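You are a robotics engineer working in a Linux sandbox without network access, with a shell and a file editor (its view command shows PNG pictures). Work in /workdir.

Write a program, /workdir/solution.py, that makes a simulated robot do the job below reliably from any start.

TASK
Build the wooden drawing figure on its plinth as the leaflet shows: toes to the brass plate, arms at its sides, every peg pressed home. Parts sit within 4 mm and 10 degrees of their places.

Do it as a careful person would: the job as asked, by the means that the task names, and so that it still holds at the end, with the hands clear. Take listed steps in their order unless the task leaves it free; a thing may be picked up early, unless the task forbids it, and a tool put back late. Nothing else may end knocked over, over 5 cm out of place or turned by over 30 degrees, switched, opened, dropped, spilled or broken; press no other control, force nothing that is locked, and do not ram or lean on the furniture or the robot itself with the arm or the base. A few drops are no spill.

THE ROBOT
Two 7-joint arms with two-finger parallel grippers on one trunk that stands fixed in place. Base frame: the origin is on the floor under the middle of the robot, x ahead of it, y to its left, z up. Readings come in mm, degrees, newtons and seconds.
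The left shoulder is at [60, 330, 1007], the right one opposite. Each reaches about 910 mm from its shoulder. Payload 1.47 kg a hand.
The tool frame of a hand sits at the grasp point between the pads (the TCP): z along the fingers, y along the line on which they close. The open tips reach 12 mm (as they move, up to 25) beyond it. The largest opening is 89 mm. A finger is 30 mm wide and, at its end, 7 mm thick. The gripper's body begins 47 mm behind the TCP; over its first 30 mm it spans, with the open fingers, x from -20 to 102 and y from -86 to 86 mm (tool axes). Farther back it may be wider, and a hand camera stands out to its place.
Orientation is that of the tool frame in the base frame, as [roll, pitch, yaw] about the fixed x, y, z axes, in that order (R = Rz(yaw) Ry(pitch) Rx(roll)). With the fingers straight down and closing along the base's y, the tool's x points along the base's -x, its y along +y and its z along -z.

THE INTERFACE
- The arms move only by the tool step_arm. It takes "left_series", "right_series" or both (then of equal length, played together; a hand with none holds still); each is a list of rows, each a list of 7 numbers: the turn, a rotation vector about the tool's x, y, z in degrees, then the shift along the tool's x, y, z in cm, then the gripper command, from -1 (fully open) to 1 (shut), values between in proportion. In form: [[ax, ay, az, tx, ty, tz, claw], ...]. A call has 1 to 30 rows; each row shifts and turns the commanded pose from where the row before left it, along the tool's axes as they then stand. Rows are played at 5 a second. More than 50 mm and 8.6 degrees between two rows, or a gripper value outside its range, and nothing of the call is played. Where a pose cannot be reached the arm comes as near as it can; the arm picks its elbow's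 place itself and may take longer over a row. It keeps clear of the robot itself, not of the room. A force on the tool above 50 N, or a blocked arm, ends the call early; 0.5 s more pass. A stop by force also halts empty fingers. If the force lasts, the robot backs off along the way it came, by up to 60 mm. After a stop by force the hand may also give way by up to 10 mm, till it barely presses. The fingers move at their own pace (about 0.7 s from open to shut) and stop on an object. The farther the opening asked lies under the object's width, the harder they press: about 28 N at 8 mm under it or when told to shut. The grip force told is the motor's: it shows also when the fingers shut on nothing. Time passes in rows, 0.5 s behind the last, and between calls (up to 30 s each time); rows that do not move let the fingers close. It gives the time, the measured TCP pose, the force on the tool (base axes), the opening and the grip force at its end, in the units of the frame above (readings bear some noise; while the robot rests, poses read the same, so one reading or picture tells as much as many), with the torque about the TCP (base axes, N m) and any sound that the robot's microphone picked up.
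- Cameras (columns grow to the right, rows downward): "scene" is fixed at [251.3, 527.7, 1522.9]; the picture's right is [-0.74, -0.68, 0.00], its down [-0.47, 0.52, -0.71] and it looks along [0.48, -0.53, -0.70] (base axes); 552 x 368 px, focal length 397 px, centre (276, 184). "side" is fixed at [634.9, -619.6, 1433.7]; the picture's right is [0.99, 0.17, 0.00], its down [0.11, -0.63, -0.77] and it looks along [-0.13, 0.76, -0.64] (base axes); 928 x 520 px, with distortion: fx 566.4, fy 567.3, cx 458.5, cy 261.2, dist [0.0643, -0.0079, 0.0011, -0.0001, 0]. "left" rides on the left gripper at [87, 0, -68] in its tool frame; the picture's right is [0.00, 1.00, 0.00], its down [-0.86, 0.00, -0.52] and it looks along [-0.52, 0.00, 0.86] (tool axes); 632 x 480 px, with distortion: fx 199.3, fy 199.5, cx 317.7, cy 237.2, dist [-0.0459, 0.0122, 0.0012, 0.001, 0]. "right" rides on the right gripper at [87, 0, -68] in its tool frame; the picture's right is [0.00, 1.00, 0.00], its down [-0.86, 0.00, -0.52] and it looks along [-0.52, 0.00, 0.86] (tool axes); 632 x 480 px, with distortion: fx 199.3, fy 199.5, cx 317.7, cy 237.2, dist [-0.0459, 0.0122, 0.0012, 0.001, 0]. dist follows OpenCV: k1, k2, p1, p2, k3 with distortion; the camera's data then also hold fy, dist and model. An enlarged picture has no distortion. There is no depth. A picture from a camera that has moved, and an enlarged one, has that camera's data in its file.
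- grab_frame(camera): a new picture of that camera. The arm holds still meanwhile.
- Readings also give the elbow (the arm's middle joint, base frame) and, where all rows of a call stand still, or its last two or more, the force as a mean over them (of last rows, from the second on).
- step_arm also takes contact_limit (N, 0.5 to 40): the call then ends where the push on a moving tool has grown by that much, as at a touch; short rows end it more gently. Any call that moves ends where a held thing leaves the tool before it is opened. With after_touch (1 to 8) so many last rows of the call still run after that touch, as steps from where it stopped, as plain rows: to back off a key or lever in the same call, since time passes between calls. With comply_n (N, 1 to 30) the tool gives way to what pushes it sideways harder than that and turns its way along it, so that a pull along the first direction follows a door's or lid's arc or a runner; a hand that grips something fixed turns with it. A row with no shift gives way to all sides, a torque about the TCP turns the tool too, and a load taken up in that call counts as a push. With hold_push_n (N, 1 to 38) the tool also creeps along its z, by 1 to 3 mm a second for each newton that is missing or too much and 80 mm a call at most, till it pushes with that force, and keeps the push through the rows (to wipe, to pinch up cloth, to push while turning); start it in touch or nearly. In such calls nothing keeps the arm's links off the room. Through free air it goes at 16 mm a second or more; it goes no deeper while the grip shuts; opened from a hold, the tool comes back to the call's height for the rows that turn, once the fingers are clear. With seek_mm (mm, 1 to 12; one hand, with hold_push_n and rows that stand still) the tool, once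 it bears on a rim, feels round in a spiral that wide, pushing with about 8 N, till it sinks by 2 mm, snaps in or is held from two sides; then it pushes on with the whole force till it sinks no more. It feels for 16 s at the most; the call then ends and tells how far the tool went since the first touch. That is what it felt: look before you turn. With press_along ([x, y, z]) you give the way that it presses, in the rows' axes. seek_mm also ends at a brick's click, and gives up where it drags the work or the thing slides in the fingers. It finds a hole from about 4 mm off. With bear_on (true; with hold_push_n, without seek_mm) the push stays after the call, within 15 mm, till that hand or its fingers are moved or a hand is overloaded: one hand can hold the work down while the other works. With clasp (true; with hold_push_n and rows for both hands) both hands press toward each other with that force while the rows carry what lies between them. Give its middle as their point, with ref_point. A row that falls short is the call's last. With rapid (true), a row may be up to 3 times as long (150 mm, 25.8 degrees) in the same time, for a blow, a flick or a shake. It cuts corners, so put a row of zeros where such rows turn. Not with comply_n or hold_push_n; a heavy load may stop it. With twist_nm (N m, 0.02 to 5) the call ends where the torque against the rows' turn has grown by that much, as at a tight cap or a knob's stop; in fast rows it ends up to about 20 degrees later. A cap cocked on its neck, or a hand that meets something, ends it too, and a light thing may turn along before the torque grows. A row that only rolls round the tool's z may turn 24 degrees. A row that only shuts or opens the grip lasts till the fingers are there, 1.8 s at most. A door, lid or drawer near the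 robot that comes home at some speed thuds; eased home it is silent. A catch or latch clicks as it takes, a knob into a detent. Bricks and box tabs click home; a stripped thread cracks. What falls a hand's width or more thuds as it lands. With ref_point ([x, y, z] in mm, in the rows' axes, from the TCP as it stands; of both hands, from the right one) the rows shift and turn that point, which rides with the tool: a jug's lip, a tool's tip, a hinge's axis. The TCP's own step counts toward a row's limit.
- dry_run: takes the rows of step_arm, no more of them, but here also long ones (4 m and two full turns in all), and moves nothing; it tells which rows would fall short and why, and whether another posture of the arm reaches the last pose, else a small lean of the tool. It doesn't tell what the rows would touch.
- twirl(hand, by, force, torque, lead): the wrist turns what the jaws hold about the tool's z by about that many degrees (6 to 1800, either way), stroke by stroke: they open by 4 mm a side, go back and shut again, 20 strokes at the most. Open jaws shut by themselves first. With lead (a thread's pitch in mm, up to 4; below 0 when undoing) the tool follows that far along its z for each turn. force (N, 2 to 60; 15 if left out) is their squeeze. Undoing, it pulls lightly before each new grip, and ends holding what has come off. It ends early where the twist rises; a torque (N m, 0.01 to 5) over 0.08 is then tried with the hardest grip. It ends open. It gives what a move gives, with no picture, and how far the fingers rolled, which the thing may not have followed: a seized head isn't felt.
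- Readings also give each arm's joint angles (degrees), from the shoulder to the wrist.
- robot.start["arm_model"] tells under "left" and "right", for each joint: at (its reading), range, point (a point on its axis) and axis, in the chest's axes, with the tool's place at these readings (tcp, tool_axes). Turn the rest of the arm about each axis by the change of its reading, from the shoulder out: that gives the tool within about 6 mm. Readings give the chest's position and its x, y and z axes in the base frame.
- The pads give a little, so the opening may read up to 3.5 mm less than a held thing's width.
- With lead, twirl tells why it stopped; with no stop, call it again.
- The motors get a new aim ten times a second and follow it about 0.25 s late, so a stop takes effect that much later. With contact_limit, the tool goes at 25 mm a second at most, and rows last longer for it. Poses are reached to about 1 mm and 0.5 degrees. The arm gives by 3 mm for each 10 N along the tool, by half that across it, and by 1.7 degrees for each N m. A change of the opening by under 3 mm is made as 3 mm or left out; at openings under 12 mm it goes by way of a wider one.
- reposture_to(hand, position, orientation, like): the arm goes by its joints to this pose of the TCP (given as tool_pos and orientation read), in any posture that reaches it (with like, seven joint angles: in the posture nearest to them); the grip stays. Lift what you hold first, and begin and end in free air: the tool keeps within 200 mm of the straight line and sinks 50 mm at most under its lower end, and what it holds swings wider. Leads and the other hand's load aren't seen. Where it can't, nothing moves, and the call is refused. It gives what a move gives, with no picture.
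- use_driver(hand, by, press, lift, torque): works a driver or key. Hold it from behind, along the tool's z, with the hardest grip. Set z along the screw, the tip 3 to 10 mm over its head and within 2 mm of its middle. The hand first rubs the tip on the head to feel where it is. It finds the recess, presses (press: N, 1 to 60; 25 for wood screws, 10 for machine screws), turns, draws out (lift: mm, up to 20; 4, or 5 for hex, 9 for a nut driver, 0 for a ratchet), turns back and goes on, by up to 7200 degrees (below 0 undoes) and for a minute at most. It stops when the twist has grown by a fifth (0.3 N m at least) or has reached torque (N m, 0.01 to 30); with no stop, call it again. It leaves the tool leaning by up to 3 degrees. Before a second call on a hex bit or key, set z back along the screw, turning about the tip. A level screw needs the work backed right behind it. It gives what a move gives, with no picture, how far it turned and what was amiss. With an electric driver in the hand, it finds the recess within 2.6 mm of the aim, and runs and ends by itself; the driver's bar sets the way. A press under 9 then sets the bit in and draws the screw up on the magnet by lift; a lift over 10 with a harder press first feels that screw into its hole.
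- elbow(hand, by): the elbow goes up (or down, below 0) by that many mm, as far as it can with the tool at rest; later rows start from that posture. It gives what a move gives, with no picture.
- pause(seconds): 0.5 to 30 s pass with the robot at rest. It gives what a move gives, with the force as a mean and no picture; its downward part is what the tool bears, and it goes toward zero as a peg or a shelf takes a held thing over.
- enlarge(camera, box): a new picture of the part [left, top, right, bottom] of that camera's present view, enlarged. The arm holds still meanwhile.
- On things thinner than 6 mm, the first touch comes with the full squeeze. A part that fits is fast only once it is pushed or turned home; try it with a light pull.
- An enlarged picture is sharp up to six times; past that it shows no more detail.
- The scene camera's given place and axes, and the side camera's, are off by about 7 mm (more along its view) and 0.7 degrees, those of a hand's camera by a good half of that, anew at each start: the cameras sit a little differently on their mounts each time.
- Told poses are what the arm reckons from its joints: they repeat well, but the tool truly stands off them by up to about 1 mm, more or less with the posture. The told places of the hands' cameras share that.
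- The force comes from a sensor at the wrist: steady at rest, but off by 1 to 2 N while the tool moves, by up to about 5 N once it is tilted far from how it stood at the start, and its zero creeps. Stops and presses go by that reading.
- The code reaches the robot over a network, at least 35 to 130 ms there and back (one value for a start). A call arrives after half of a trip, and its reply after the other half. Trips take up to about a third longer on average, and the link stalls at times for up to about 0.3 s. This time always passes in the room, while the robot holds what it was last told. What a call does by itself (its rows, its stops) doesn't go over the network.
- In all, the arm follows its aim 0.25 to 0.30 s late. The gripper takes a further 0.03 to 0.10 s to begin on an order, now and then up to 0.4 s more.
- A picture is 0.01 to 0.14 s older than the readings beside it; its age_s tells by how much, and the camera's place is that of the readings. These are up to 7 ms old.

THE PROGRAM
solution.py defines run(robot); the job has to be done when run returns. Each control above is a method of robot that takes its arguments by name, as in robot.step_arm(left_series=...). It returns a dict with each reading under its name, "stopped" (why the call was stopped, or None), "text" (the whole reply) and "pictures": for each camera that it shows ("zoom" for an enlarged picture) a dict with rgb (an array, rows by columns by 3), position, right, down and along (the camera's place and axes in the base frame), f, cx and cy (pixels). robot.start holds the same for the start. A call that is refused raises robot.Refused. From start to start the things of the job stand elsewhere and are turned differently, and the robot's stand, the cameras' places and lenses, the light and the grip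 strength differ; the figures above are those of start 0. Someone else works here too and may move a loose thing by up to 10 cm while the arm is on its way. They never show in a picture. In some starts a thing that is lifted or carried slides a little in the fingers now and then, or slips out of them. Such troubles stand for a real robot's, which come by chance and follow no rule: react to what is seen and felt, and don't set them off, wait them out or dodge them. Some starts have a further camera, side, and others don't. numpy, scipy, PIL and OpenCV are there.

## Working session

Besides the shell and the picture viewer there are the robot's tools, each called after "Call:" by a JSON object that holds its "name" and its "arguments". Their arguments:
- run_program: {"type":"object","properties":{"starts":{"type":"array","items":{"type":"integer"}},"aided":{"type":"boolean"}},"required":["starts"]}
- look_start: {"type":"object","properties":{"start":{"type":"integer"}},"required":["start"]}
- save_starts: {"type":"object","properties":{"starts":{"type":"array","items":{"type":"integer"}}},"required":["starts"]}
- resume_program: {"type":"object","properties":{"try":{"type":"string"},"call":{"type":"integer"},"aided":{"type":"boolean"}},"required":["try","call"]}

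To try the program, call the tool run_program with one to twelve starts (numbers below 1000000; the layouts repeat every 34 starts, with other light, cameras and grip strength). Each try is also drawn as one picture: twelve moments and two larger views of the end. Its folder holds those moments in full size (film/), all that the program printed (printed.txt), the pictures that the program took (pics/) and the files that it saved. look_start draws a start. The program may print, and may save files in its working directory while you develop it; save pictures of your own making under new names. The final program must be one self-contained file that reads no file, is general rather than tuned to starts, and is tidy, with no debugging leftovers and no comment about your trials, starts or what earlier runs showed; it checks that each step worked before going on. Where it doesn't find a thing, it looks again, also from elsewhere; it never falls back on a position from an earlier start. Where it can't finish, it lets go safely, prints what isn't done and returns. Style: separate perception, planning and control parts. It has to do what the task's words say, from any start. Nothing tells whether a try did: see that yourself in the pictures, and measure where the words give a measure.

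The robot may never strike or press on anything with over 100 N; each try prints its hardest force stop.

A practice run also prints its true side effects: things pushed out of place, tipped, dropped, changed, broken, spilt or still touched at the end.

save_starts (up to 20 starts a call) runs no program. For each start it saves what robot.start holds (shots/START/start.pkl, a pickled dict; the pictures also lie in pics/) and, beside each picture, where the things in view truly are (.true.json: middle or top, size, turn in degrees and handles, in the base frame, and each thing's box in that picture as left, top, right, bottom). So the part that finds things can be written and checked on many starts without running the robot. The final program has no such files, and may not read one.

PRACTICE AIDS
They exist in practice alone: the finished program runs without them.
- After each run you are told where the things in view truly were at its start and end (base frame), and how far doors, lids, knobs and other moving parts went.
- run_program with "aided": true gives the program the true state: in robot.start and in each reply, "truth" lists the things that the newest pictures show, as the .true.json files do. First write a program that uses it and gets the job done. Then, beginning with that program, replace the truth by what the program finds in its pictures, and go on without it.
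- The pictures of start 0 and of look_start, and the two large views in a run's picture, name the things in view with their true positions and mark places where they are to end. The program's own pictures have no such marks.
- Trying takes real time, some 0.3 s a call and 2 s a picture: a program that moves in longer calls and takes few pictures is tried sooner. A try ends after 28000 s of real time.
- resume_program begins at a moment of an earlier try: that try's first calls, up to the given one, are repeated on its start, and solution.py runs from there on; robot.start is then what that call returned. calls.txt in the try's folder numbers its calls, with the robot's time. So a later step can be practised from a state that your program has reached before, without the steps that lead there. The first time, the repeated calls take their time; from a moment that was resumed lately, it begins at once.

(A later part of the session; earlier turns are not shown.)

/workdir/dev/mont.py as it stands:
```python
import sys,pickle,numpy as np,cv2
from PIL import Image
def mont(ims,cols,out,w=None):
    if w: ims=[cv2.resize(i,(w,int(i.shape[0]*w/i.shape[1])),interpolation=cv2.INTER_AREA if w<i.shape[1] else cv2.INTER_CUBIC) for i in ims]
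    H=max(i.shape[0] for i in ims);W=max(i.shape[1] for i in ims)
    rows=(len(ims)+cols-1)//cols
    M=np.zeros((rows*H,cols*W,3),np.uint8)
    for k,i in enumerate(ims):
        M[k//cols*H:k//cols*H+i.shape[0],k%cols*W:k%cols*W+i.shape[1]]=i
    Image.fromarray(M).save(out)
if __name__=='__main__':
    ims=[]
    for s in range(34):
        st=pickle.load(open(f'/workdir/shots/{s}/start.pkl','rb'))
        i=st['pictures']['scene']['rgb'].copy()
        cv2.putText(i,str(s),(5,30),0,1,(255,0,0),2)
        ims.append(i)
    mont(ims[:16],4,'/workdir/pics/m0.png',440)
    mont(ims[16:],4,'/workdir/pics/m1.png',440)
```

Call:
{"name": "run_program", "arguments": {"starts": [3033,3002,3004,3006,3008,3011], "aided": true}}

```text
start 3033: the program ran to its end; ended at 734 s after 579 calls; force stops 0; side effects: none; picture: runs/062_start3033/film.png
truly, at the start (base frame, mm): figure plinth middle [610.0, 45.0, 749.0], turned -86.0 degrees; wooden pelvis middle [539.0, -112.0, 770.0], turned -82.0 degrees; wooden arm middle [606.0, -113.0, 840.0], turned 98.0 degrees; wooden arm middle [614.0, -172.0, 840.0], turned -82.0 degrees; wooden foot middle [488.0, 309.0, 764.0], turned -18.0 degrees; wooden shin middle [565.0, 270.0, 785.0], turned -90.0 degrees; wooden thigh middle [620.0, 270.0, 786.0], turned -90.0 degrees; wooden foot middle [516.0, 124.0, 749.0], turned -139.0 degrees; wooden shin middle [620.0, 190.0, 785.0], turned -90.0 degrees; wooden thigh middle [573.0, 328.0, 752.0], turned -63.0 degrees; waist ball middle [480.0, -105.0, 763.0], turned -82.0 degrees; wooden chest piece middle [550.0, -196.0, 784.0], turned -82.0 degrees; wooden neck middle [487.0, -159.0, 760.0], turned -82.0 degrees; wooden head middle [494.0, -214.0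, 771.0], turned -82.0 degrees; trunk board middle [544.0, -152.0, 821.0], turned -82.0 degrees; leg board middle [565.0, 230.0, 748.0], turned -90.0 degrees
truly, at the end (base frame, mm): figure plinth middle [610.0, 45.0, 749.0], turned -86.0 degrees; wooden pelvis middle [539.0, -112.0, 770.0], turned -82.0 degrees; wooden arm middle [606.0, -113.0, 840.0], turned 98.0 degrees; wooden arm middle [614.0, -172.0, 840.0], turned -82.0 degrees; wooden foot middle [600.0, 28.0, 765.0], turned -87.0 degrees; wooden shin middle [565.0, 270.0, 785.0], turned -90.0 degrees; wooden thigh middle [620.0, 270.0, 786.0], turned -90.0 degrees; wooden foot middle [598.0, 60.0, 765.0], turned -87.0 degrees; wooden shin middle [620.0, 190.0, 785.0], turned -90.0 degrees; wooden thigh middle [573.0, 328.0, 752.0], turned -63.0 degrees; waist ball middle [480.0, -105.0, 763.0], turned -82.0 degrees; wooden chest piece middle [550.0, -196.0, 784.0], turned -82.0 degrees; wooden neck middle [487.0, -159.0, 760.0], turned -82.0 degrees; wooden head middle [494.0, -214.0, 771.0], turned -82.0 degrees; leg board middle [565.0, 230.0, 748.0], turned -90.0 degrees; figure leaflet middle [785.0, 210.0, 873.0], turned -90.0 degrees
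foot: it can't be lined up with its hole
foot: the right hand was held up: stopped in row 3 (right hand): the held thing left the tool; the commanded pose is now the measured one

start 3002: the program ran to its end; ended at 433 s after 344 calls; force stops 0; side effects: none; picture: runs/062_start3002/film.png
truly, at the start (base frame, mm): figure plinth middle [646.0, -21.0, 749.0], turned -122.0 degrees; wooden pelvis middle [615.0, -160.0, 770.0], turned -90.0 degrees; wooden arm middle [681.0, -170.0, 840.0], turned 90.0 degrees; wooden arm middle [681.0, -230.0, 840.0], turned -90.0 degrees; wooden foot middle [556.0, 220.0, 764.0], turned -90.0 degrees; wooden shin middle [515.0, 262.0, 749.0], turned 130.0 degrees; wooden thigh middle [670.0, 220.0, 786.0], turned -90.0 degrees; wooden foot middle [556.0, 140.0, 764.0], turned -90.0 degrees; wooden shin middle [531.0, 82.0, 749.0], turned -142.0 degrees; wooden thigh middle [615.0, 140.0, 786.0], turned -90.0 degrees; waist ball middle [557.0, -145.0, 763.0], turned -90.0 degrees; wooden chest piece middle [650.0, -307.0, 756.0], turned -83.0 degrees; wooden neck middle [557.0, -200.0, 760.0], turned -90.0 degrees; wooden head middle [557.0, -255.0, 771.0], turned -90.0 degrees; trunk board middle [615.0, -200.0, 821.0], turned -90.0 degrees; leg board middle [615.0, 180.0, 748.0], turned -90.0 degrees
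truly, at the end (base frame, mm): figure plinth middle [646.0, -21.0, 749.0], turned -122.0 degrees; wooden pelvis middle [615.0, -160.0, 770.0], turned -90.0 degrees; wooden arm middle [681.0, -170.0, 840.0], turned 90.0 degrees; wooden arm middle [681.0, -230.0, 840.0], turned -90.0 degrees; wooden foot middle [645.0, -2.0, 765.0], turned -120.0 degrees; wooden shin middle [515.0, 262.0, 749.0], turned 130.0 degrees; wooden thigh middle [670.0, 220.0, 786.0], turned -90.0 degrees; wooden foot middle [628.0, -29.0, 765.0], turned -120.0 degrees; wooden shin middle [531.0, 82.0, 749.0], turned -142.0 degrees; wooden thigh middle [615.0, 140.0, 786.0], turned -90.0 degrees; waist ball middle [557.0, -145.0, 763.0], turned -90.0 degrees; wooden chest piece middle [650.0, -307.0, 756.0], turned -83.0 degrees; wooden neck middle [557.0, -200.0, 760.0], turned -90.0 degrees; wooden head middle [557.0, -255.0, 771.0], turned -90.0 degrees; trunk board middle [615.0, -200.0, 821.0], turned -90.0 degrees; leg board middle [615.0, 180.0, 748.0], turned -90.0 degrees

start 3004: the program ran to its end; ended at 744 s after 591 calls; force stops 0; side effects: none; picture: runs/062_start3004/film.png
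truly, at the start (base frame, mm): figure plinth middle [693.0, 40.0, 749.0], turned -159.0 degrees; wooden pelvis middle [715.0, -110.0, 770.0], turned -90.0 degrees; wooden arm middle [781.0, -120.0, 840.0], turned 90.0 degrees; wooden arm middle [781.0, -180.0, 840.0], turned -90.0 degrees; wooden foot middle [634.0, 346.0, 749.0], turned 52.0 degrees; wooden shin middle [698.0, 279.0, 785.0], turned -85.0 degrees; wooden thigh middle [753.0, 285.0, 786.0], turned -85.0 degrees; wooden foot middle [604.0, 206.0, 749.0], turned -42.0 degrees; wooden shin middle [634.0, 136.0, 749.0], turned -64.0 degrees; wooden thigh middle [594.0, 294.0, 752.0], turned 164.0 degrees; waist ball middle [657.0, -95.0, 763.0], turned -90.0 degrees; wooden chest piece middle [802.0, -264.0, 755.0], turned -105.0 degrees; wooden neck middle [615.0, -166.0, 747.0], turned -99.0 degrees; wooden head middle [657.0, -205.0, 771.0], turned -90.0 degrees; trunk board middle [715.0, -150.0, 821.0], turned -90.0 degrees
truly, at the end (base frame, mm): figure plinth middle [693.0, 40.0, 749.0], turned -159.0 degrees; wooden pelvis middle [715.0, -110.0, 770.0], turned -90.0 degrees; wooden arm middle [781.0, -120.0, 840.0], turned 90.0 degrees; wooden arm middle [781.0, -180.0, 840.0], turned -90.0 degrees; wooden foot middle [704.0, 55.0, 765.0], turned -158.0 degrees; wooden shin middle [698.0, 279.0, 785.0], turned -85.0 degrees; wooden thigh middle [753.0, 285.0, 786.0], turned -85.0 degrees; wooden foot middle [674.0, 44.0, 765.0], turned -162.0 degrees; wooden shin middle [634.0, 136.0, 749.0], turned -64.0 degrees; wooden thigh middle [594.0, 294.0, 752.0], turned 164.0 degrees; waist ball middle [657.0, -95.0, 763.0], turned -90.0 degrees; wooden chest piece middle [802.0, -264.0, 755.0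], turned -105.0 degrees; wooden neck middle [615.0, -166.0, 747.0], turned -99.0 degrees; wooden head middle [657.0, -205.0, 771.0], turned -90.0 degrees; trunk board middle [715.0, -150.0, 821.0], turned -90.0 degrees; leg board middle [702.0, 240.0, 748.0], turned -85.0 degrees
foot: the right hand can't reach so far

start 3006: the program ran to its end; ended at 330 s after 281 calls; force stops 0; side effects: none; picture: runs/062_start3006/film.png
truly, at the start (base frame, mm): figure plinth middle [609.0, -38.0, 749.0], turned -165.0 degrees; wooden pelvis middle [625.0, -173.0, 770.0], turned -86.0 degrees; wooden arm middle [691.0, -178.0, 840.0], turned 94.0 degrees; wooden arm middle [696.0, -237.0, 840.0], turned -86.0 degrees; wooden foot middle [551.0, 227.0, 764.0], turned -94.0 degrees; wooden shin middle [610.0, 223.0, 785.0], turned -94.0 degrees; wooden thigh middle [665.0, 220.0, 786.0], turned -94.0 degrees; wooden foot middle [546.0, 147.0, 764.0], turned -94.0 degrees; wooden shin middle [660.0, 140.0, 785.0], turned -94.0 degrees; wooden thigh middle [605.0, 143.0, 786.0], turned -94.0 degrees; waist ball middle [566.0, -162.0, 763.0], turned -86.0 degrees; wooden chest piece middle [631.0, -257.0, 784.0], turned -86.0 degrees; wooden neck middle [570.0, -217.0, 760.0], turned -86.0 degrees; wooden head middle [574.0, -272.0, 771.0], turned -86.0 degrees; leg board middle [607.0, 183.0, 748.0], turned -94.0 degrees; figure leaflet middle [832.0, 180.0, 873.0], turned -90.0 degrees
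truly, at the end (base frame, mm): figure plinth middle [609.0, -38.0, 749.0], turned -165.0 degrees; wooden pelvis middle [625.0, -173.0, 770.0], turned -86.0 degrees; wooden arm middle [691.0, -178.0, 840.0], turned 94.0 degrees; wooden arm middle [696.0, -237.0, 840.0], turned -86.0 degrees; wooden foot middle [622.0, -23.0, 765.0], turned -167.0 degrees; wooden shin middle [610.0, 223.0, 785.0], turned -94.0 degrees; wooden thigh middle [665.0, 220.0, 786.0], turned -94.0 degrees; wooden foot middle [591.0, -32.0, 765.0], turned -167.0 degrees; wooden shin middle [660.0, 140.0, 785.0], turned -94.0 degrees; wooden thigh middle [605.0, 143.0, 786.0], turned -94.0 degrees; waist ball middle [566.0, -162.0, 763.0], turned -86.0 degrees; wooden chest piece middle [631.0, -257.0, 784.0], turned -86.0 degrees; wooden neck middle [570.0, -217.0, 760.0], turned -86.0 degrees; wooden head middle [574.0, -272.0, 771.0], turned -86.0 degrees; trunk board middle [628.0, -212.0, 821.0], turned -86.0 degrees; leg board middle [607.0, 183.0, 748.0], turned -94.0 degrees

start 3008: the program ran to its end; ended at 473 s after 378 calls; force stops 0; side effects: none; picture: runs/062_start3008/film.png
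truly, at the start (base frame, mm): figure plinth middle [695.0, 46.0, 749.0], turned -2.0 degrees; wooden pelvis middle [674.0, -118.0, 770.0], turned -82.0 degrees; wooden arm middle [741.0, -119.0, 840.0], turned 98.0 degrees; wooden arm middle [750.0, -177.0, 840.0], turned -82.0 degrees; wooden foot middle [606.0, 270.0, 764.0], turned -90.0 degrees; wooden shin middle [665.0, 270.0, 785.0], turned -90.0 degrees; wooden thigh middle [720.0, 270.0, 786.0], turned -90.0 degrees; wooden foot middle [570.0, 204.0, 749.0], turned -75.0 degrees; wooden shin middle [720.0, 190.0, 785.0], turned -90.0 degrees; wooden thigh middle [556.0, 310.0, 752.0], turned 168.0 degrees; waist ball middle [615.0, -111.0, 763.0], turned -82.0 degrees; wooden chest piece middle [699.0, -234.0, 771.0], turned -132.0 degrees; wooden neck middle [623.0, -165.0, 760.0], turned -82.0 degrees; wooden head middle [630.0, -220.0, 771.0], turned -82.0 degrees; leg board middle [665.0, 230.0, 748.0], turned -90.0 degrees
truly, at the end (base frame, mm): figure plinth middle [694.0, 46.0, 749.0], turned -2.0 degrees; wooden pelvis middle [674.0, -118.0, 770.0], turned -82.0 degrees; wooden arm middle [741.0, -119.0, 840.0], turned 98.0 degrees; wooden arm middle [750.0, -177.0, 840.0], turned -82.0 degrees; wooden foot middle [710.0, 35.0, 765.0], turned -4.0 degrees; wooden shin middle [665.0, 270.0, 785.0], turned -90.0 degrees; wooden thigh middle [720.0, 270.0, 786.0], turned -90.0 degrees; wooden foot middle [678.0, 35.0, 765.0], turned -4.0 degrees; wooden shin middle [720.0, 190.0, 785.0], turned -90.0 degrees; wooden thigh middle [556.0, 310.0, 752.0], turned 168.0 degrees; waist ball middle [615.0, -111.0, 763.0], turned -82.0 degrees; wooden chest piece middle [699.0, -234.0, 771.0], turned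 -132.0 degrees; wooden neck middle [623.0, -165.0, 760.0], turned -82.0 degrees; wooden head middle [630.0, -220.0, 771.0], turned -82.0 degrees; leg board middle [665.0, 230.0, 748.0], turned -90.0 degrees; trunk board middle [680.0, -157.0, 821.0], turned -82.0 degrees

start 3011: the program ran to its end; ended at 462 s after 369 calls; force stops 0; side effects: none; picture: runs/062_start3011/film.png
truly, at the start (base frame, mm): figure plinth middle [713.0, -86.0, 749.0], turned -93.0 degrees; wooden pelvis middle [665.0, -210.0, 770.0], turned -90.0 degrees; wooden arm middle [731.0, -220.0, 840.0], turned 90.0 degrees; wooden arm middle [731.0, -280.0, 840.0], turned -90.0 degrees; wooden foot middle [606.0, 170.0, 764.0], turned -90.0 degrees; wooden shin middle [580.0, 230.0, 749.0], turned 101.0 degrees; wooden thigh middle [720.0, 170.0, 786.0], turned -90.0 degrees; wooden foot middle [606.0, 90.0, 764.0], turned -90.0 degrees; wooden shin middle [661.0, 246.0, 749.0], turned 87.0 degrees; wooden thigh middle [615.0, 23.0, 752.0], turned -75.0 degrees; waist ball middle [551.0, -144.0, 755.0], turned -179.0 degrees; wooden chest piece middle [711.0, -348.0, 766.0], turned -19.0 degrees; wooden neck middle [562.0, -219.0, 747.0], turned 96.0 degrees; wooden head middle [607.0, -305.0, 771.0], turned -90.0 degrees
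truly, at the end (base frame, mm): figure plinth middle [712.0, -85.0, 749.0], turned -93.0 degrees; wooden pelvis middle [665.0, -210.0, 770.0], turned -90.0 degrees; wooden arm middle [731.0, -220.0, 840.0], turned 90.0 degrees; wooden arm middle [731.0, -280.0, 840.0], turned -90.0 degrees; wooden foot middle [702.0, -69.0, 765.0], turned -94.0 degrees; wooden shin middle [580.0, 230.0, 749.0], turned 101.0 degrees; wooden thigh middle [719.0, 169.0, 786.0], turned -90.0 degrees; wooden foot middle [701.0, -101.0, 765.0], turned -92.0 degrees; wooden shin middle [661.0, 246.0, 749.0], turned 87.0 degrees; wooden thigh middle [615.0, 23.0, 752.0], turned -75.0 degrees; waist ball middle [551.0, -144.0, 755.0], turned -179.0 degrees; wooden chest piece middle [711.0, -348.0, 766.0], turned -19.0 degrees; wooden neck middle [562.0, -219.0, 747.0], turned 96.0 degrees; wooden head middle [607.0, -305.0, 771.0], turned -90.0 degrees; trunk board middle [665.0, -250.0, 821.0], turned -90.0 degrees; leg board middle [664.0, 130.0, 748.0], turned -90.0 degrees
```

```bash
cd /workdir; cat src/*.py > /tmp/clean.py; cp final/v5.py solution.py; for d in runs/062_*; do echo == $d; grep -E "truth|check |STRAIGHT|>>|seated|press |END|shut" $d/log.txt | grep -v recheck | cut -c1-135; done
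```

```text
== runs/062_start3002
 184 shut left 16.80
 242    truth [(16.0, 767.0)]
 244    truth [(16.0, 766.0)]
 245 seated foot 0.75 [-0.3  0.   1.4] [-2.1 -1.2 16.4] v [26, 27]
 245 check right foot dz 1.4 yaw -16.4 v 27 0.62 cam [-0.6  1.4 -2. ]
 245 STRAIGHTEN
 254    truth [(19.0, 766.0)]
 254 shut left 18.40
 256    truth [(2.0, 766.0)]
 258 seated foot 0.79 [-0.6  0.1  0.1] [ 2.1 -0.6  1.7] v [29, 30]
 258 check right foot dz 1.6 yaw -1.7 v 30 0.66 cam [-0.5  1.4 -1.6]
 262 shut right 0.00
 290    truth [(2.0, 765.0)]
 292 press 15 6.0:6 5.9:9 5.7:12 5.0:15* 5.4:1 lat 0.9 off [ 0.7 -0.3]
 316 shut left 18.40
 376    truth [(2.0, 765.0), (8.0, 770.0)]
 377    truth [(2.0, 765.0), (8.0, 768.0)]
 378    truth [(2.0, 765.0), (8.0, 767.0)]
 378 press 0 1.8:0 -0.8:0 -1.3:0 lat 0.3 off [ 0.1 -0.5]
 380    truth [(2.0, 765.0), (9.0, 766.0)]
 381 seated foot 0.85 [-0.2 -0.3  1.8] [-1.6 -1.7  9.3] v [42, 43]
 381 check left foot dz 1.8 yaw -9.3 v 43 0.77 cam [-0.1  1.4 -1.4]
 381 STRAIGHTEN
 411    truth [(2.0, 765.0), (11.0, 766.0)]
 411 shut right 18.40
 413    truth [(2.0, 765.0), (1.0, 766.0)]
 414    truth [(2.0, 765.0), (2.0, 766.0)]
 415 seated foot 0.73 [-0.9  0.8 -1. ] [0.6 1.  1.6] v [45]
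 415 check left foot dz 0.9 yaw -1.7 v 45 0.73 cam [0.1 0.4 0.1]
 418 shut right 0.00
 430    truth [(2.0, 765.0), (2.0, 765.0)]
 431 press 17 5.4:2 5.2:5 5.1:9 4.8:13 4.1:17* 4.4:1 lat 0.8 off [ 0.1 -0.8]
 433 END -2.6 -2.6
== runs/062_start3004
 247 shut left 38.60
 293 shut left 38.60
 342 shut left 30.40
 367 shut right 7.00
 385 shut left 16.80
 429    truth [(8.0, 768.0)]
 431    truth [(11.0, 766.0)]
 432 seated foot 0.65 [0.  0.2 0.8] [ 0.1 -1.7 10.7] v [48, 49]
 432 check right foot dz 0.8 yaw -10.7 v 49 0.44 cam [-0.8  0.5  1. ]
 432 STRAIGHTEN
 441 shut left 18.30
 442    truth [(0.0, 766.0)]
 443    truth [(1.0, 766.0)]
 444 seated foot 0.69 [ 0.1 -0.2 -0.1] [1.  0.  1.1] v [51, 52]
 444 check right foot dz 1.2 yaw -1.1 v 52 0.41 cam [-0.8  0.6  1.2]
 447 shut left 0.00
 463    truth [(1.0, 765.0)]
 465 press 16 4.6:2 4.1:5 3.7:9 3.5:13 2.4:16* 2.9:3 lat 2.8 off [ 0.7 -0.8]
 483 shut left 7.40
 513 shut right 13.70
 579 >> foot: the right hand can't reach so far
 626 shut right 13.30
 687    truth [(1.0, 765.0), (16.0, 771.0)]
 688    truth [(1.0, 765.0)]
 690    truth [(1.0, 765.0), (16.0, 766.0)]
 691 press 1 3.1:3(-1,-1) -2.7:1 -2.6:1 lat 1.6 off [-0.1 -0.4]
 694 seated foot 0.78 [-0.1 -0.5  1.5] [-0.7 -0.5 15.5] v [79, 80]
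 694 check left foot dz 1.5 yaw -15.5 v 80 0.76 cam [-0.   0.4 -0.3]
 694 STRAIGHTEN
 720    truth [(1.0, 765.0), (13.0, 766.0)]
 720 shut left 18.30
 722    truth [(1.0, 765.0), (-3.0, 766.0)]
 724 seated foot 0.82 [ 0.3 -0.2 -1. ] [ 1.1  0.3 -3.4] v [82]
 724 check left foot dz 0.8 yaw 3.4 v 82 0.81 cam [-0.3 -1.2 -0.4]
 726 shut left 0.00
 740    truth [(1.0, 765.0), (-3.0, 765.0)]
 743 press 17 5.3:2 5.3:5 5.2:8 5.1:11 5.0:14 3.8:17* 4.1:1 lat 1.8 off [0.1 0.1]
 744 END 2.9 0.2
== runs/062_start3006
 105 shut left 16.80
 160    truth [(8.0, 767.0)]
 161    truth [(10.0, 766.0)]
 162 seated foot 0.77 [0.  0.2 1.1] [-1.5 -2.  10.8] v [20, 21]
 162 check right foot dz 1.1 yaw -10.8 v 21 0.66 cam [-1.  -0.1 -2.2]
 162 STRAIGHTEN
 182    truth [(8.0, 766.0)]
 182 shut right 18.50
 183    truth [(-2.0, 766.0)]
 186 seated foot 0.85 [-1.5 -0.8 -0.8] [-0.5  0.9 -2.3] v [23]
 186 check right foot dz 1.0 yaw 2.2 v 23 0.83 cam [ 1.9 -0.3  0.5]
 188 shut right 0.00
 198    truth [(-2.0, 765.0)]
 200 press 16 4.4:4 4.2:8 4.3:11 4.2:14 3.2:16* 3.6:1 lat 1.5 off [0.2 0.6]
 218 shut left 14.00
 280    truth [(-2.0, 765.0), (8.0, 771.0)]
 281    truth [(-2.0, 765.0), (8.0, 770.0)]
 282    truth [(-2.0, 765.0), (8.0, 769.0)]
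 283 press 0 1.8:-0 0.5:-0 -0.5:0 -0.5:0 lat 0.5 off [ 0.1 -0.3]
 284    truth [(-2.0, 765.0), (8.0, 766.0)]
 285 seated foot 0.72 [-0.1 -0.3  1. ] [-0.8 -0.7  7.7] v [35, 36]
 285 check left foot dz 1.0 yaw -7.7 v 36 0.73 cam [-0.1  0.3 -2. ]
 285 STRAIGHTEN
 308    truth [(-2.0, 765.0), (6.0, 766.0)]
 308 shut right 18.50
 309    truth [(-2.0, 765.0), (-2.0, 766.0)]
 311 seated foot 0.82 [-0.7  0.7 -0.7] [ 1.1  0.3 -2.2] v [38]
 311 check left foot dz 0.8 yaw 2.2 v 38 0.82 cam [-1.  -1.5 -1.1]
 314 shut right 0.00
 327    truth [(-2.0, 765.0), (-2.0, 765.0)]
 328 press 14 4.8:3 4.4:7 4.3:11 3.3:14* 3.2:3 lat 1.7 off [-0.1  0. ]
 330 END 2.3 3.1
== runs/062_start3008
 162 shut left 14.30
 215    truth [(-7.0, 767.0)]
 216    truth [(-7.0, 766.0)]
 217 seated foot 0.66 [ 0.1 -0.8  0.3] [ 1.  -1.5 -6.8] v [26, 27]
 217 check left foot dz 0.3 yaw 6.8 v 27 0.56 cam [-0.5  1.4 -3. ]
 217 STRAIGHTEN
 236    truth [(-10.0, 766.0)]
 236 shut left 18.30
 237    truth [(-2.0, 766.0)]
 238    truth [(-1.0, 766.0)]
 239 seated foot 0.82 [-0.1 -0.   0.2] [-0.1 -0.5 -1.7] v [29]
 239 check left foot dz 1.1 yaw 1.7 v 29 0.81 cam [-0.2 -0.1 -0.4]
 242 shut left 0.00
 257    truth [(-2.0, 766.0)]
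 262    truth [(-2.0, 765.0)]
 263 press 14 4.9:1 4.7:4 4.3:8 3.9:11 3.2:14* 3.7:1 lat 1.3 off [0.3 0.2]
 280 shut left 42.80
 333 shut left 7.80
 357 shut right 13.30
 420    truth [(-2.0, 765.0), (-7.0, 767.0)]
 421    truth [(-2.0, 765.0), (-8.0, 766.0)]
 422 seated foot 0.80 [-0.4  0.1  1.5] [ 1.6  0.  -8.2] v [49, 50]
 422 check right foot dz 1.5 yaw 8.2 v 50 0.83 cam [-0.1 -0.2  0.1]
 422 STRAIGHTEN
 445    truth [(-2.0, 765.0), (-11.0, 766.0)]
 445 shut left 18.30
 446    truth [(-2.0, 765.0), (-2.0, 766.0)]
 449 seated foot 0.85 [ 1.6  0.2 -1.2] [-0.9 -0.7 -3. ] v [52]
 449 check right foot dz 0.9 yaw 3.0 v 52 0.85 cam [ 1.2 -0.8  0.4]
 451 shut left 0.00
 470    truth [(-2.0, 765.0), (-2.0, 765.0)]
 472 press 14 5.4:2 5.2:5 5.1:9 5.1:11 3.8:14* 3.9:1 lat 1.2 off [ 0.  -0.2]
 473 END 2.1 3.0
== runs/062_start3011
 227 shut left 16.90
 266    truth [(16.0, 770.0)]
 268    truth [(16.0, 769.0)]
 269 press -0 -0.0:-0 0.1:-0 lat 0.4 off [0.8 0.6]
 288    truth [(16.0, 770.0)]
 289    truth [(16.0, 769.0)]
 290 press 0 0.9:-0 -0.1:0 0.0:0 lat 0.2 off [0.7 0.7]
 292    truth [(16.0, 766.0)]
 293 seated foot 0.76 [0.5 0.6 1.2] [-0.1 -1.2 15.5] v [37, 38]
 293 check right foot dz 1.2 yaw -15.5 v 38 0.45 cam [-0.6  0.5 -4.4]
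 293 STRAIGHTEN
 319    truth [(14.0, 767.0)]
 319 shut right 18.50
 321    truth [(-1.0, 766.0)]
 323 seated foot 0.79 [ 0.7 -0.1 -0.5] [-0.5  1.7 -1.6] v [40]
 323 check right foot dz 1.0 yaw 1.6 v 40 0.78 cam [-0.1 -0.7 -1.2]
 326 shut right 0.00
 343    truth [(-1.0, 765.0)]
 345 press 17 5.2:2 5.0:6 4.9:8 4.6:11 4.2:14 3.8:17* 4.0:2 lat 1.9 off [0.8 0. ]
 364 shut right 14.30
 418    truth [(-1.0, 765.0), (16.0, 767.0)]
 420    truth [(-1.0, 765.0), (16.0, 766.0)]
 421 seated foot 0.73 [-0.3 -0.4  1.2] [ 0.9 -0.9 14.9] v [52, 53]
 421 check left foot dz 1.2 yaw -14.9 v 53 0.67 cam [ 0.6 -0.  -0.6]
 421 STRAIGHTEN
 438    truth [(-1.0, 765.0), (15.0, 766.0)]
 438 shut right 18.50
 440    truth [(-1.0, 765.0), (0.0, 766.0)]
 441    truth [(-1.0, 765.0), (2.0, 766.0)]
 442 seated foot 0.78 [-0.   0.1  0.3] [1.  0.5 1.7] v [55, 56]
 442 check left foot dz 1.6 yaw -1.7 v 56 0.78 cam [ 0.4 -0.7 -0.7]
 445 shut right 0.00
 455    truth [(-1.0, 765.0), (1.0, 766.0)]
 460    truth [(-1.0, 765.0), (1.0, 765.0)]
 461 press 16 5.6:5 5.5:10 5.7:14 4.6:16* 4.9:1 lat 1.2 off [ 0.3 -0.4]
 462 END -1.8 1.7
== runs/062_start3033
 176 shut left 17.30
 235    truth [(-16.0, 770.0)]
 236    truth [(-16.0, 769.0)]
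 237    truth [(-16.0, 768.0)]
 238 press 0 1.4:0 0.3:-0 -0.8:0 -0.7:0 lat 0.6 off [ 0.1 -0.4]
 239    truth [(-17.0, 766.0)]
 241 seated foot 0.79 [-0.1 -0.4  1.7] [  0.2  -2.  -17.2] v [26, 27]
 241 check left foot dz 1.7 yaw 17.2 v 27 0.79 cam [-0.3  0.4 -1.9]
 241 STRAIGHTEN
 258    truth [(-18.0, 766.0)]
 258 shut left 18.40
 260    truth [(-1.0, 766.0)]
 262 seated foot 0.77 [-1.6 -0.1 -0.3] [-0.7  0.7 -0.8] v [29, 30]
 262 check left foot dz 1.5 yaw 0.8 v 30 0.77 cam [-0.2  0.3 -1.8]
 265 shut left 0.00
 278    truth [(-1.0, 765.0)]
 280 press 15 5.2:5 5.1:9 4.9:12 3.8:15* 4.1:1 lat 0.8 off [0.4 0.1]
 295 shut left 7.70
 322 shut right 17.30
 406 >> foot: it can't be lined up with its hole
 465 shut right 14.10
 469 >> foot: the right hand was held up: stopped in row 3 (right hand): the held thing left the tool; the commanded pose is now the me
 602 shut right 17.30
 629 shut left 13.60
 674    truth [(-1.0, 765.0), (15.0, 769.0)]
 680 press 9 0.8:1 0.5:5 0.2:9 0.5:1(-1,2) lat 2.1 off [-0.4  0.5]
 681    truth [(-1.0, 765.0), (16.0, 766.0)]
 683 seated foot 0.77 [0.1 0.3 1.8] [ 0.5 -2.8 16.1] v [79, 80]
 683 check right foot dz 1.8 yaw -16.2 v 80 0.74 cam [-1.   0.5 -2. ]
 683 STRAIGHTEN
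 705 shut left 38.40
 707    truth [(-1.0, 765.0), (-1.0, 766.0)]
 710 seated foot 0.70 [-1.4 -0.1 -1.1] [-0.6  1.8 -0.7] v [82]
 710 check right foot dz 0.9 yaw 0.7 v 82 0.70 cam [ 0.8 -0.1 -0.8]
 713 shut left 0.00
 731    truth [(-1.0, 765.0), (-1.0, 765.0)]
 733 press 14 5.6:2 5.5:5 5.4:8 5.3:12 4.3:14* 4.5:1 lat 0.9 off [0.3 0.3]
 734 END 0.4 1.3
```

```bash
cd /workdir; awk '$1>=284 && $1<=640' runs/062_start3033/log.txt | grep -v STATE | cut -c1-170; echo; awk '$1>=513 && $1<=630' runs/062_start3004/log.txt | grep -v STATE | cut -c1-170
```

```text
 290 recheck foot 0.64 [ 0.1  0.  -0. ] [-4.4  0.8  0.8] v 32
 294 creep left [ 0.3  0.  -0.2] F [ 0.3 -1.2  0.2] 
 295 shut left 7.70
 298 held foot 0.00 [-2.   0.1 -2.6] [-0.4 -9.5  0.1] v [33] cpu 0
 298 placing None
 298 HANDOVER [512.   6. 861.] w 16.10 gap 4.21
 317 held foot 0.72 [ 0.9 -0.3  1.6] [0.5 9.3 3. ] v [34, 35] cpu 0
 319 held foot 0.65 [-0.2 -0.4 -0.5] [-0.1  0.2  0.4] v [36, 37] cpu 0
 321 creep right [ 0.5 -0.8 -0.1] F [ 0.2 -0.1 -0.1] 
 322 shut right 17.30
 325 held foot 0.92 [0.3 1.3 0.4] [ 0.9 -0.8 -0.8] v [38] cpu 0
 325 handed right
 325 placing ('right', 3.7, array([ 0., -0., -1.]))
 340 creep right [-0.7  0.9 -0.2] F [0.1 0.2 0.2] 
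 359 held foot 0.34 [ 1.1 -0.   5.4] [-3.5  0.8 11.4] v [39, 40, 41] cpu 2
 359 figure [-0.   0.   0.1] 0.69 0.66 0.51 dev [0.1 0.  0.5] v [39, 40, 41] eyes [(22, 48), (-171, 37), (117, 9)]
 362 creep right [-0.5 -0.3 -0.3] F [-0.3 -0.3  0.3] 
 377 held foot 0.26 [-0.9 -1.   4.7] [-2.1  1.5  1.3] v [42, 43, 44] cpu 2
 377 figure [ 0.2 -0.3 -0.1] 0.69 0.69 0.48 dev [ 0.  -0.1  0.5] v [42, 43, 44] eyes [(35, 45), (117, 9), (-150, 39)]
 380 creep right [-0.5 -0.4 -0. ] F [0.  0.1 0. ] 
 389 held foot 0.37 [ 0.1 -1.7  4. ] [0.8 3.7 9.7] v [45, 46, 47] cpu 2
 389 figure [-0.1  0.  -0.1] 0.69 0.65 0.61 dev [ 0.  -0.1  0.5] v [45, 46, 47] eyes [(35, 45), (-150, 39), (153, 9)]
 393 creep right [-0.1 -0.4 -0. ] F [0.2 0.  0.2] 
 403 held foot 0.30 [ 0.4 -1.8  3.7] [2.3 4.8 9.6] v [48, 49, 50] cpu 1
 403 figure [ 0.1  0.  -0.1] 0.68 0.66 0.56 dev [ 0.  -0.1  0.5] v [48, 49, 50] eyes [(35, 45), (153, 9), (-150, 39)]
 406 creep right [-0.  -0.5  0. ] F [ 0.  -0.2  0.1] 
 406 >> foot: it can't be lined up with its hole
 408 LAY
 420 creep right [0.8 0.2 4.7] F [-0.2  0.   0.4] STOP
 444   match foot 0.80 [ 560. -312.  758.] [ 561. -306.  752.] lean 17 [51, 52]
 444 PLAN foot lean 17 [ 561. -306.  752.] right direct cost 2.79 w 16.10 open 32.10 tilt 62 cpu 1
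 460 recheck foot 0.76 [-1.2 -0.5  0.4] [0.1 1.6 0.4] v 53
 464 creep right [-0.1  0.1  0.6] F [ 0.2 -0.2  0. ] 
 465 shut right 14.10
 468    ! step_arm stopped in row 3 (right hand): the held thing left the tool; the commanded pose is now the measured one
 469 >> foot: the right hand was held up: stopped in row 3 (right hand): the held thing left the tool; the commanded pose is now the measured one
 550 recheck thigh 0.67 [-0.2  1.9 -0.1] [ 0.3  0.4 -0.1] v 54
 586   match foot 0.84 [ 654. -349.  751.] [ 654. -347.  752.] lean 146 [62, 63]
 586 surveyed cpu 22 missing [] plinth [610.1  44.5] -86.4 leaflet [785. 209.] -90
 586 PLAN foot lean 146 [ 654. -347.  752.] right HANDOVER cost 0.93 w 17.50 open 33.50 tilt 11 cpu 2
 596 recheck foot 0.80 [ 0.  -1.1 -0.1] [-0.4 -0.4 -0.2] v 64
 601 creep right [-0.6 -0.3  0.9] F [-0.1  0.1 -0.4] 
 602 shut right 17.30
 605 held foot 0.90 [0.8 0.6 1.1] [ 0.3  0.  -0.1] v [65] cpu 0
 605 placing None
 605 HANDOVER [513.  -9. 877.] w 16.10 gap 0.83
 624 held foot 0.72 [-0.1 -0.1  1.3] [1.  0.5 0.4] v [66, 67] cpu 0
 626 held foot 0.69 [-0.4 -0.1  0. ] [ 0.1 -0.1  0.1] v [68, 69] cpu 0
 628 creep left [0.2 0.3 0.5] F [-0.4  0.2 -0.1] 
 629 shut left 13.60
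 632 held foot 0.76 [ 0.5 -0.5  0.2] [-0.5  1.6 -0.5] v [70] cpu 0
 632 handed left
 632 placing ('left', 1.5, array([ 0. , -0.3, -1. ]))

 513 shut right 13.70
 517 held foot 0.74 [-0.4  0.7 -0.3] [ 0.9 -0.4 -0.3] v [60] cpu 0
 517 handed right
 517 placing ('right', 4.5, array([-0.1,  0.2, -1. ]))
 532 creep right [-0.4  0.1  0.6] F [ 0.  -0.1 -0.3] 
 554 held foot 0.66 [-1.4  1.5  0.8] [-1.6  3.8 -0.1] v [61, 62, 63] cpu 2
 554 figure [0.4 2.1 1. ] 0.76 0.78 0.71 dev [-0.1 -0.   0.6] v [61, 62, 63] eyes [(-85, 34), (90, 41), (-176, 8)]
 558 creep right [-4.6 -1.8  1. ] F [0.1 0.  0.1] 
 573 held foot 0.69 [-0.2 -0.5  0.5] [ 0.3 -0.3  1.6] v [64, 65, 66] cpu 0
 573 figure [-0.3 -0.4 -0.1] 0.75 0.80 0.73 dev [-0.3 -0.1  0.4] v [64, 65, 66] eyes [(-74, 34), (-177, 8), (90, 40)]
 579 >> foot: the right hand can't reach so far
 582 LAY
 594 creep right [-0.3  0.8  0.3] F [-0.2  0.4  0.3] 
 612   match foot 0.81 [ 683. -311.  752.] [ 683. -309.  752.] lean 17 [67, 68]
 612 PLAN foot lean 17 [ 683. -309.  752.] right direct cost 4.82 w 16.10 open 32.10 tilt 22 cpu 1
 621 recheck foot 0.79 [ 0.8 -0.8  0.2] [-0.1  1.1 -0.7] v 69
 625 creep right [-0.4  0.5  0.2] F [-0.2 -0.2  0. ] 
 626 shut right 13.30
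 629 held foot 0.83 [-0.3 -0.2 -0.3] [ 1.3 -0.2 -1.1] v [70] cpu 0
 629 placing ('right', 1.6, array([ 0.3,  0.1, -1. ]))
```

```bash
cd /workdir; cat dev/ov.py; python3 dev/ov.py 062_start3033 38 39 40 41 42 43 45 47 48
```

```text
import sys,glob,cv2,numpy as np
sys.path.insert(0,'/workdir/dev')
from mont import mont
d=sorted(glob.glob('/workdir/runs/%s*'%sys.argv[1]))[-1];ims=[]
for n in sys.argv[2:]:
    im=cv2.imread('%s/ov/%03d.jpg'%(d,int(n)))
    if im is not None: ims.append(im[...,::-1])
mont(ims,min(3,len(ims)) if len(ims)!=4 else 2,'/tmp/o.png',None if len(ims)<5 else 520)
```

View /tmp/o.png

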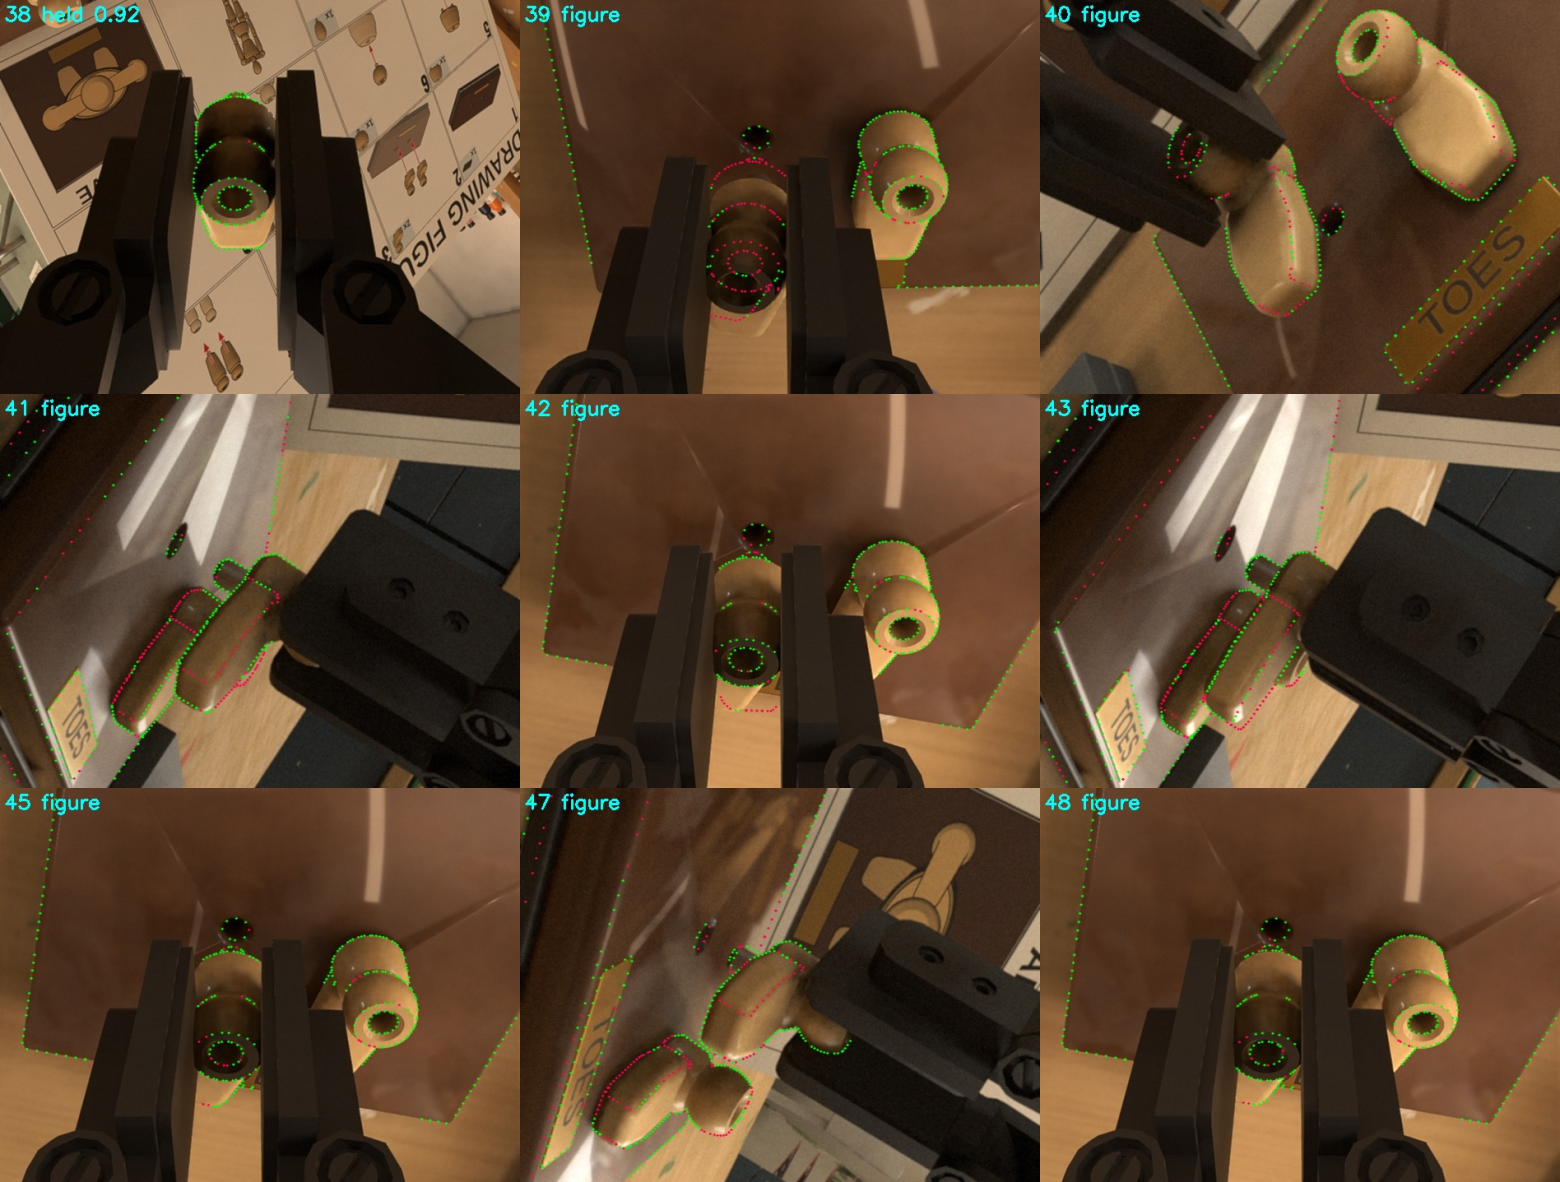

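```bash
cd /workdir; grep -n "rolled" src/*.py; cat dev/load.py; grep -l "dump.pkl" dev/*.py; sed -n 1,40p dev/h5.py
```

```text
src/20_kit.py:71:def rolled(frame, degrees):
src/44_search.py:235:        rolls = [rolled(best[1].pose, angle) for angle in range(45, 360, 45) if shape is ARM]
src/46_scene.py:62:        found = [best] + [fit(rolled(best[1], angle), 2, (4, 3, 2, 1.5, 1, 0.8)) for angle in (-10, 10, -20, 20)]
import glob,sys,pickle,time
sys.path.insert(0,'/workdir/dev')
for _f in sorted(glob.glob('/workdir/src/*.py')): exec(compile(open(_f).read(),_f,'exec'))
from mont import mont
np.set_printoptions(precision=2,suppress=True,linewidth=200)
exec(open('/workdir/dev/data.py').read())
dev/data.py
dev/dbg.py
dev/m3.py
dev/q1.py
dev/q2.py
dev/q6.py
dev/q7.py
dev/r2.py
dev/r3.py
dev/x8.py
dev/x9.py
exec(open('/workdir/dev/load.py').read())
for path in sorted(sum((glob.glob('/workdir/runs/'+p) for p in sys.argv[1:]),[])):
    run=path.split('/')[-1];d,mounts,view=rundump(run[:-1]+'['+run[-1]+']');out=[]
    for e in d['events']:
        if e[0]!='held' or e[1]!='arm' or len(e[5])<2: continue
        sc=undump(e[6]);views=[view(n) for n in e[5]];part=Thing(ARM,e[2].copy());fig=list(sc.figure.values())
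        near=np.linalg.norm(part.pose[:2,3]-sc.plinth.pose[:2,3])<40 and lean(part.pose)<20
        if near:
            for v in views[1:]: align(v,fig,sc.things()+[part])
        s=fit_held(part,e[4],views,sc.things(),fig[-2:] if near else ())
        r=np.degrees(to_rotvec(e[3][:3,:3].T@part.pose[:3,:3]))
        out.append('%s%.2f r%.0f d%.1f'%('' if near else 'h',s or 0,r[2],np.linalg.norm((part.pose-e[3])[:2,3])))
    print(run[4:],' | '.join(out),flush=True)
```

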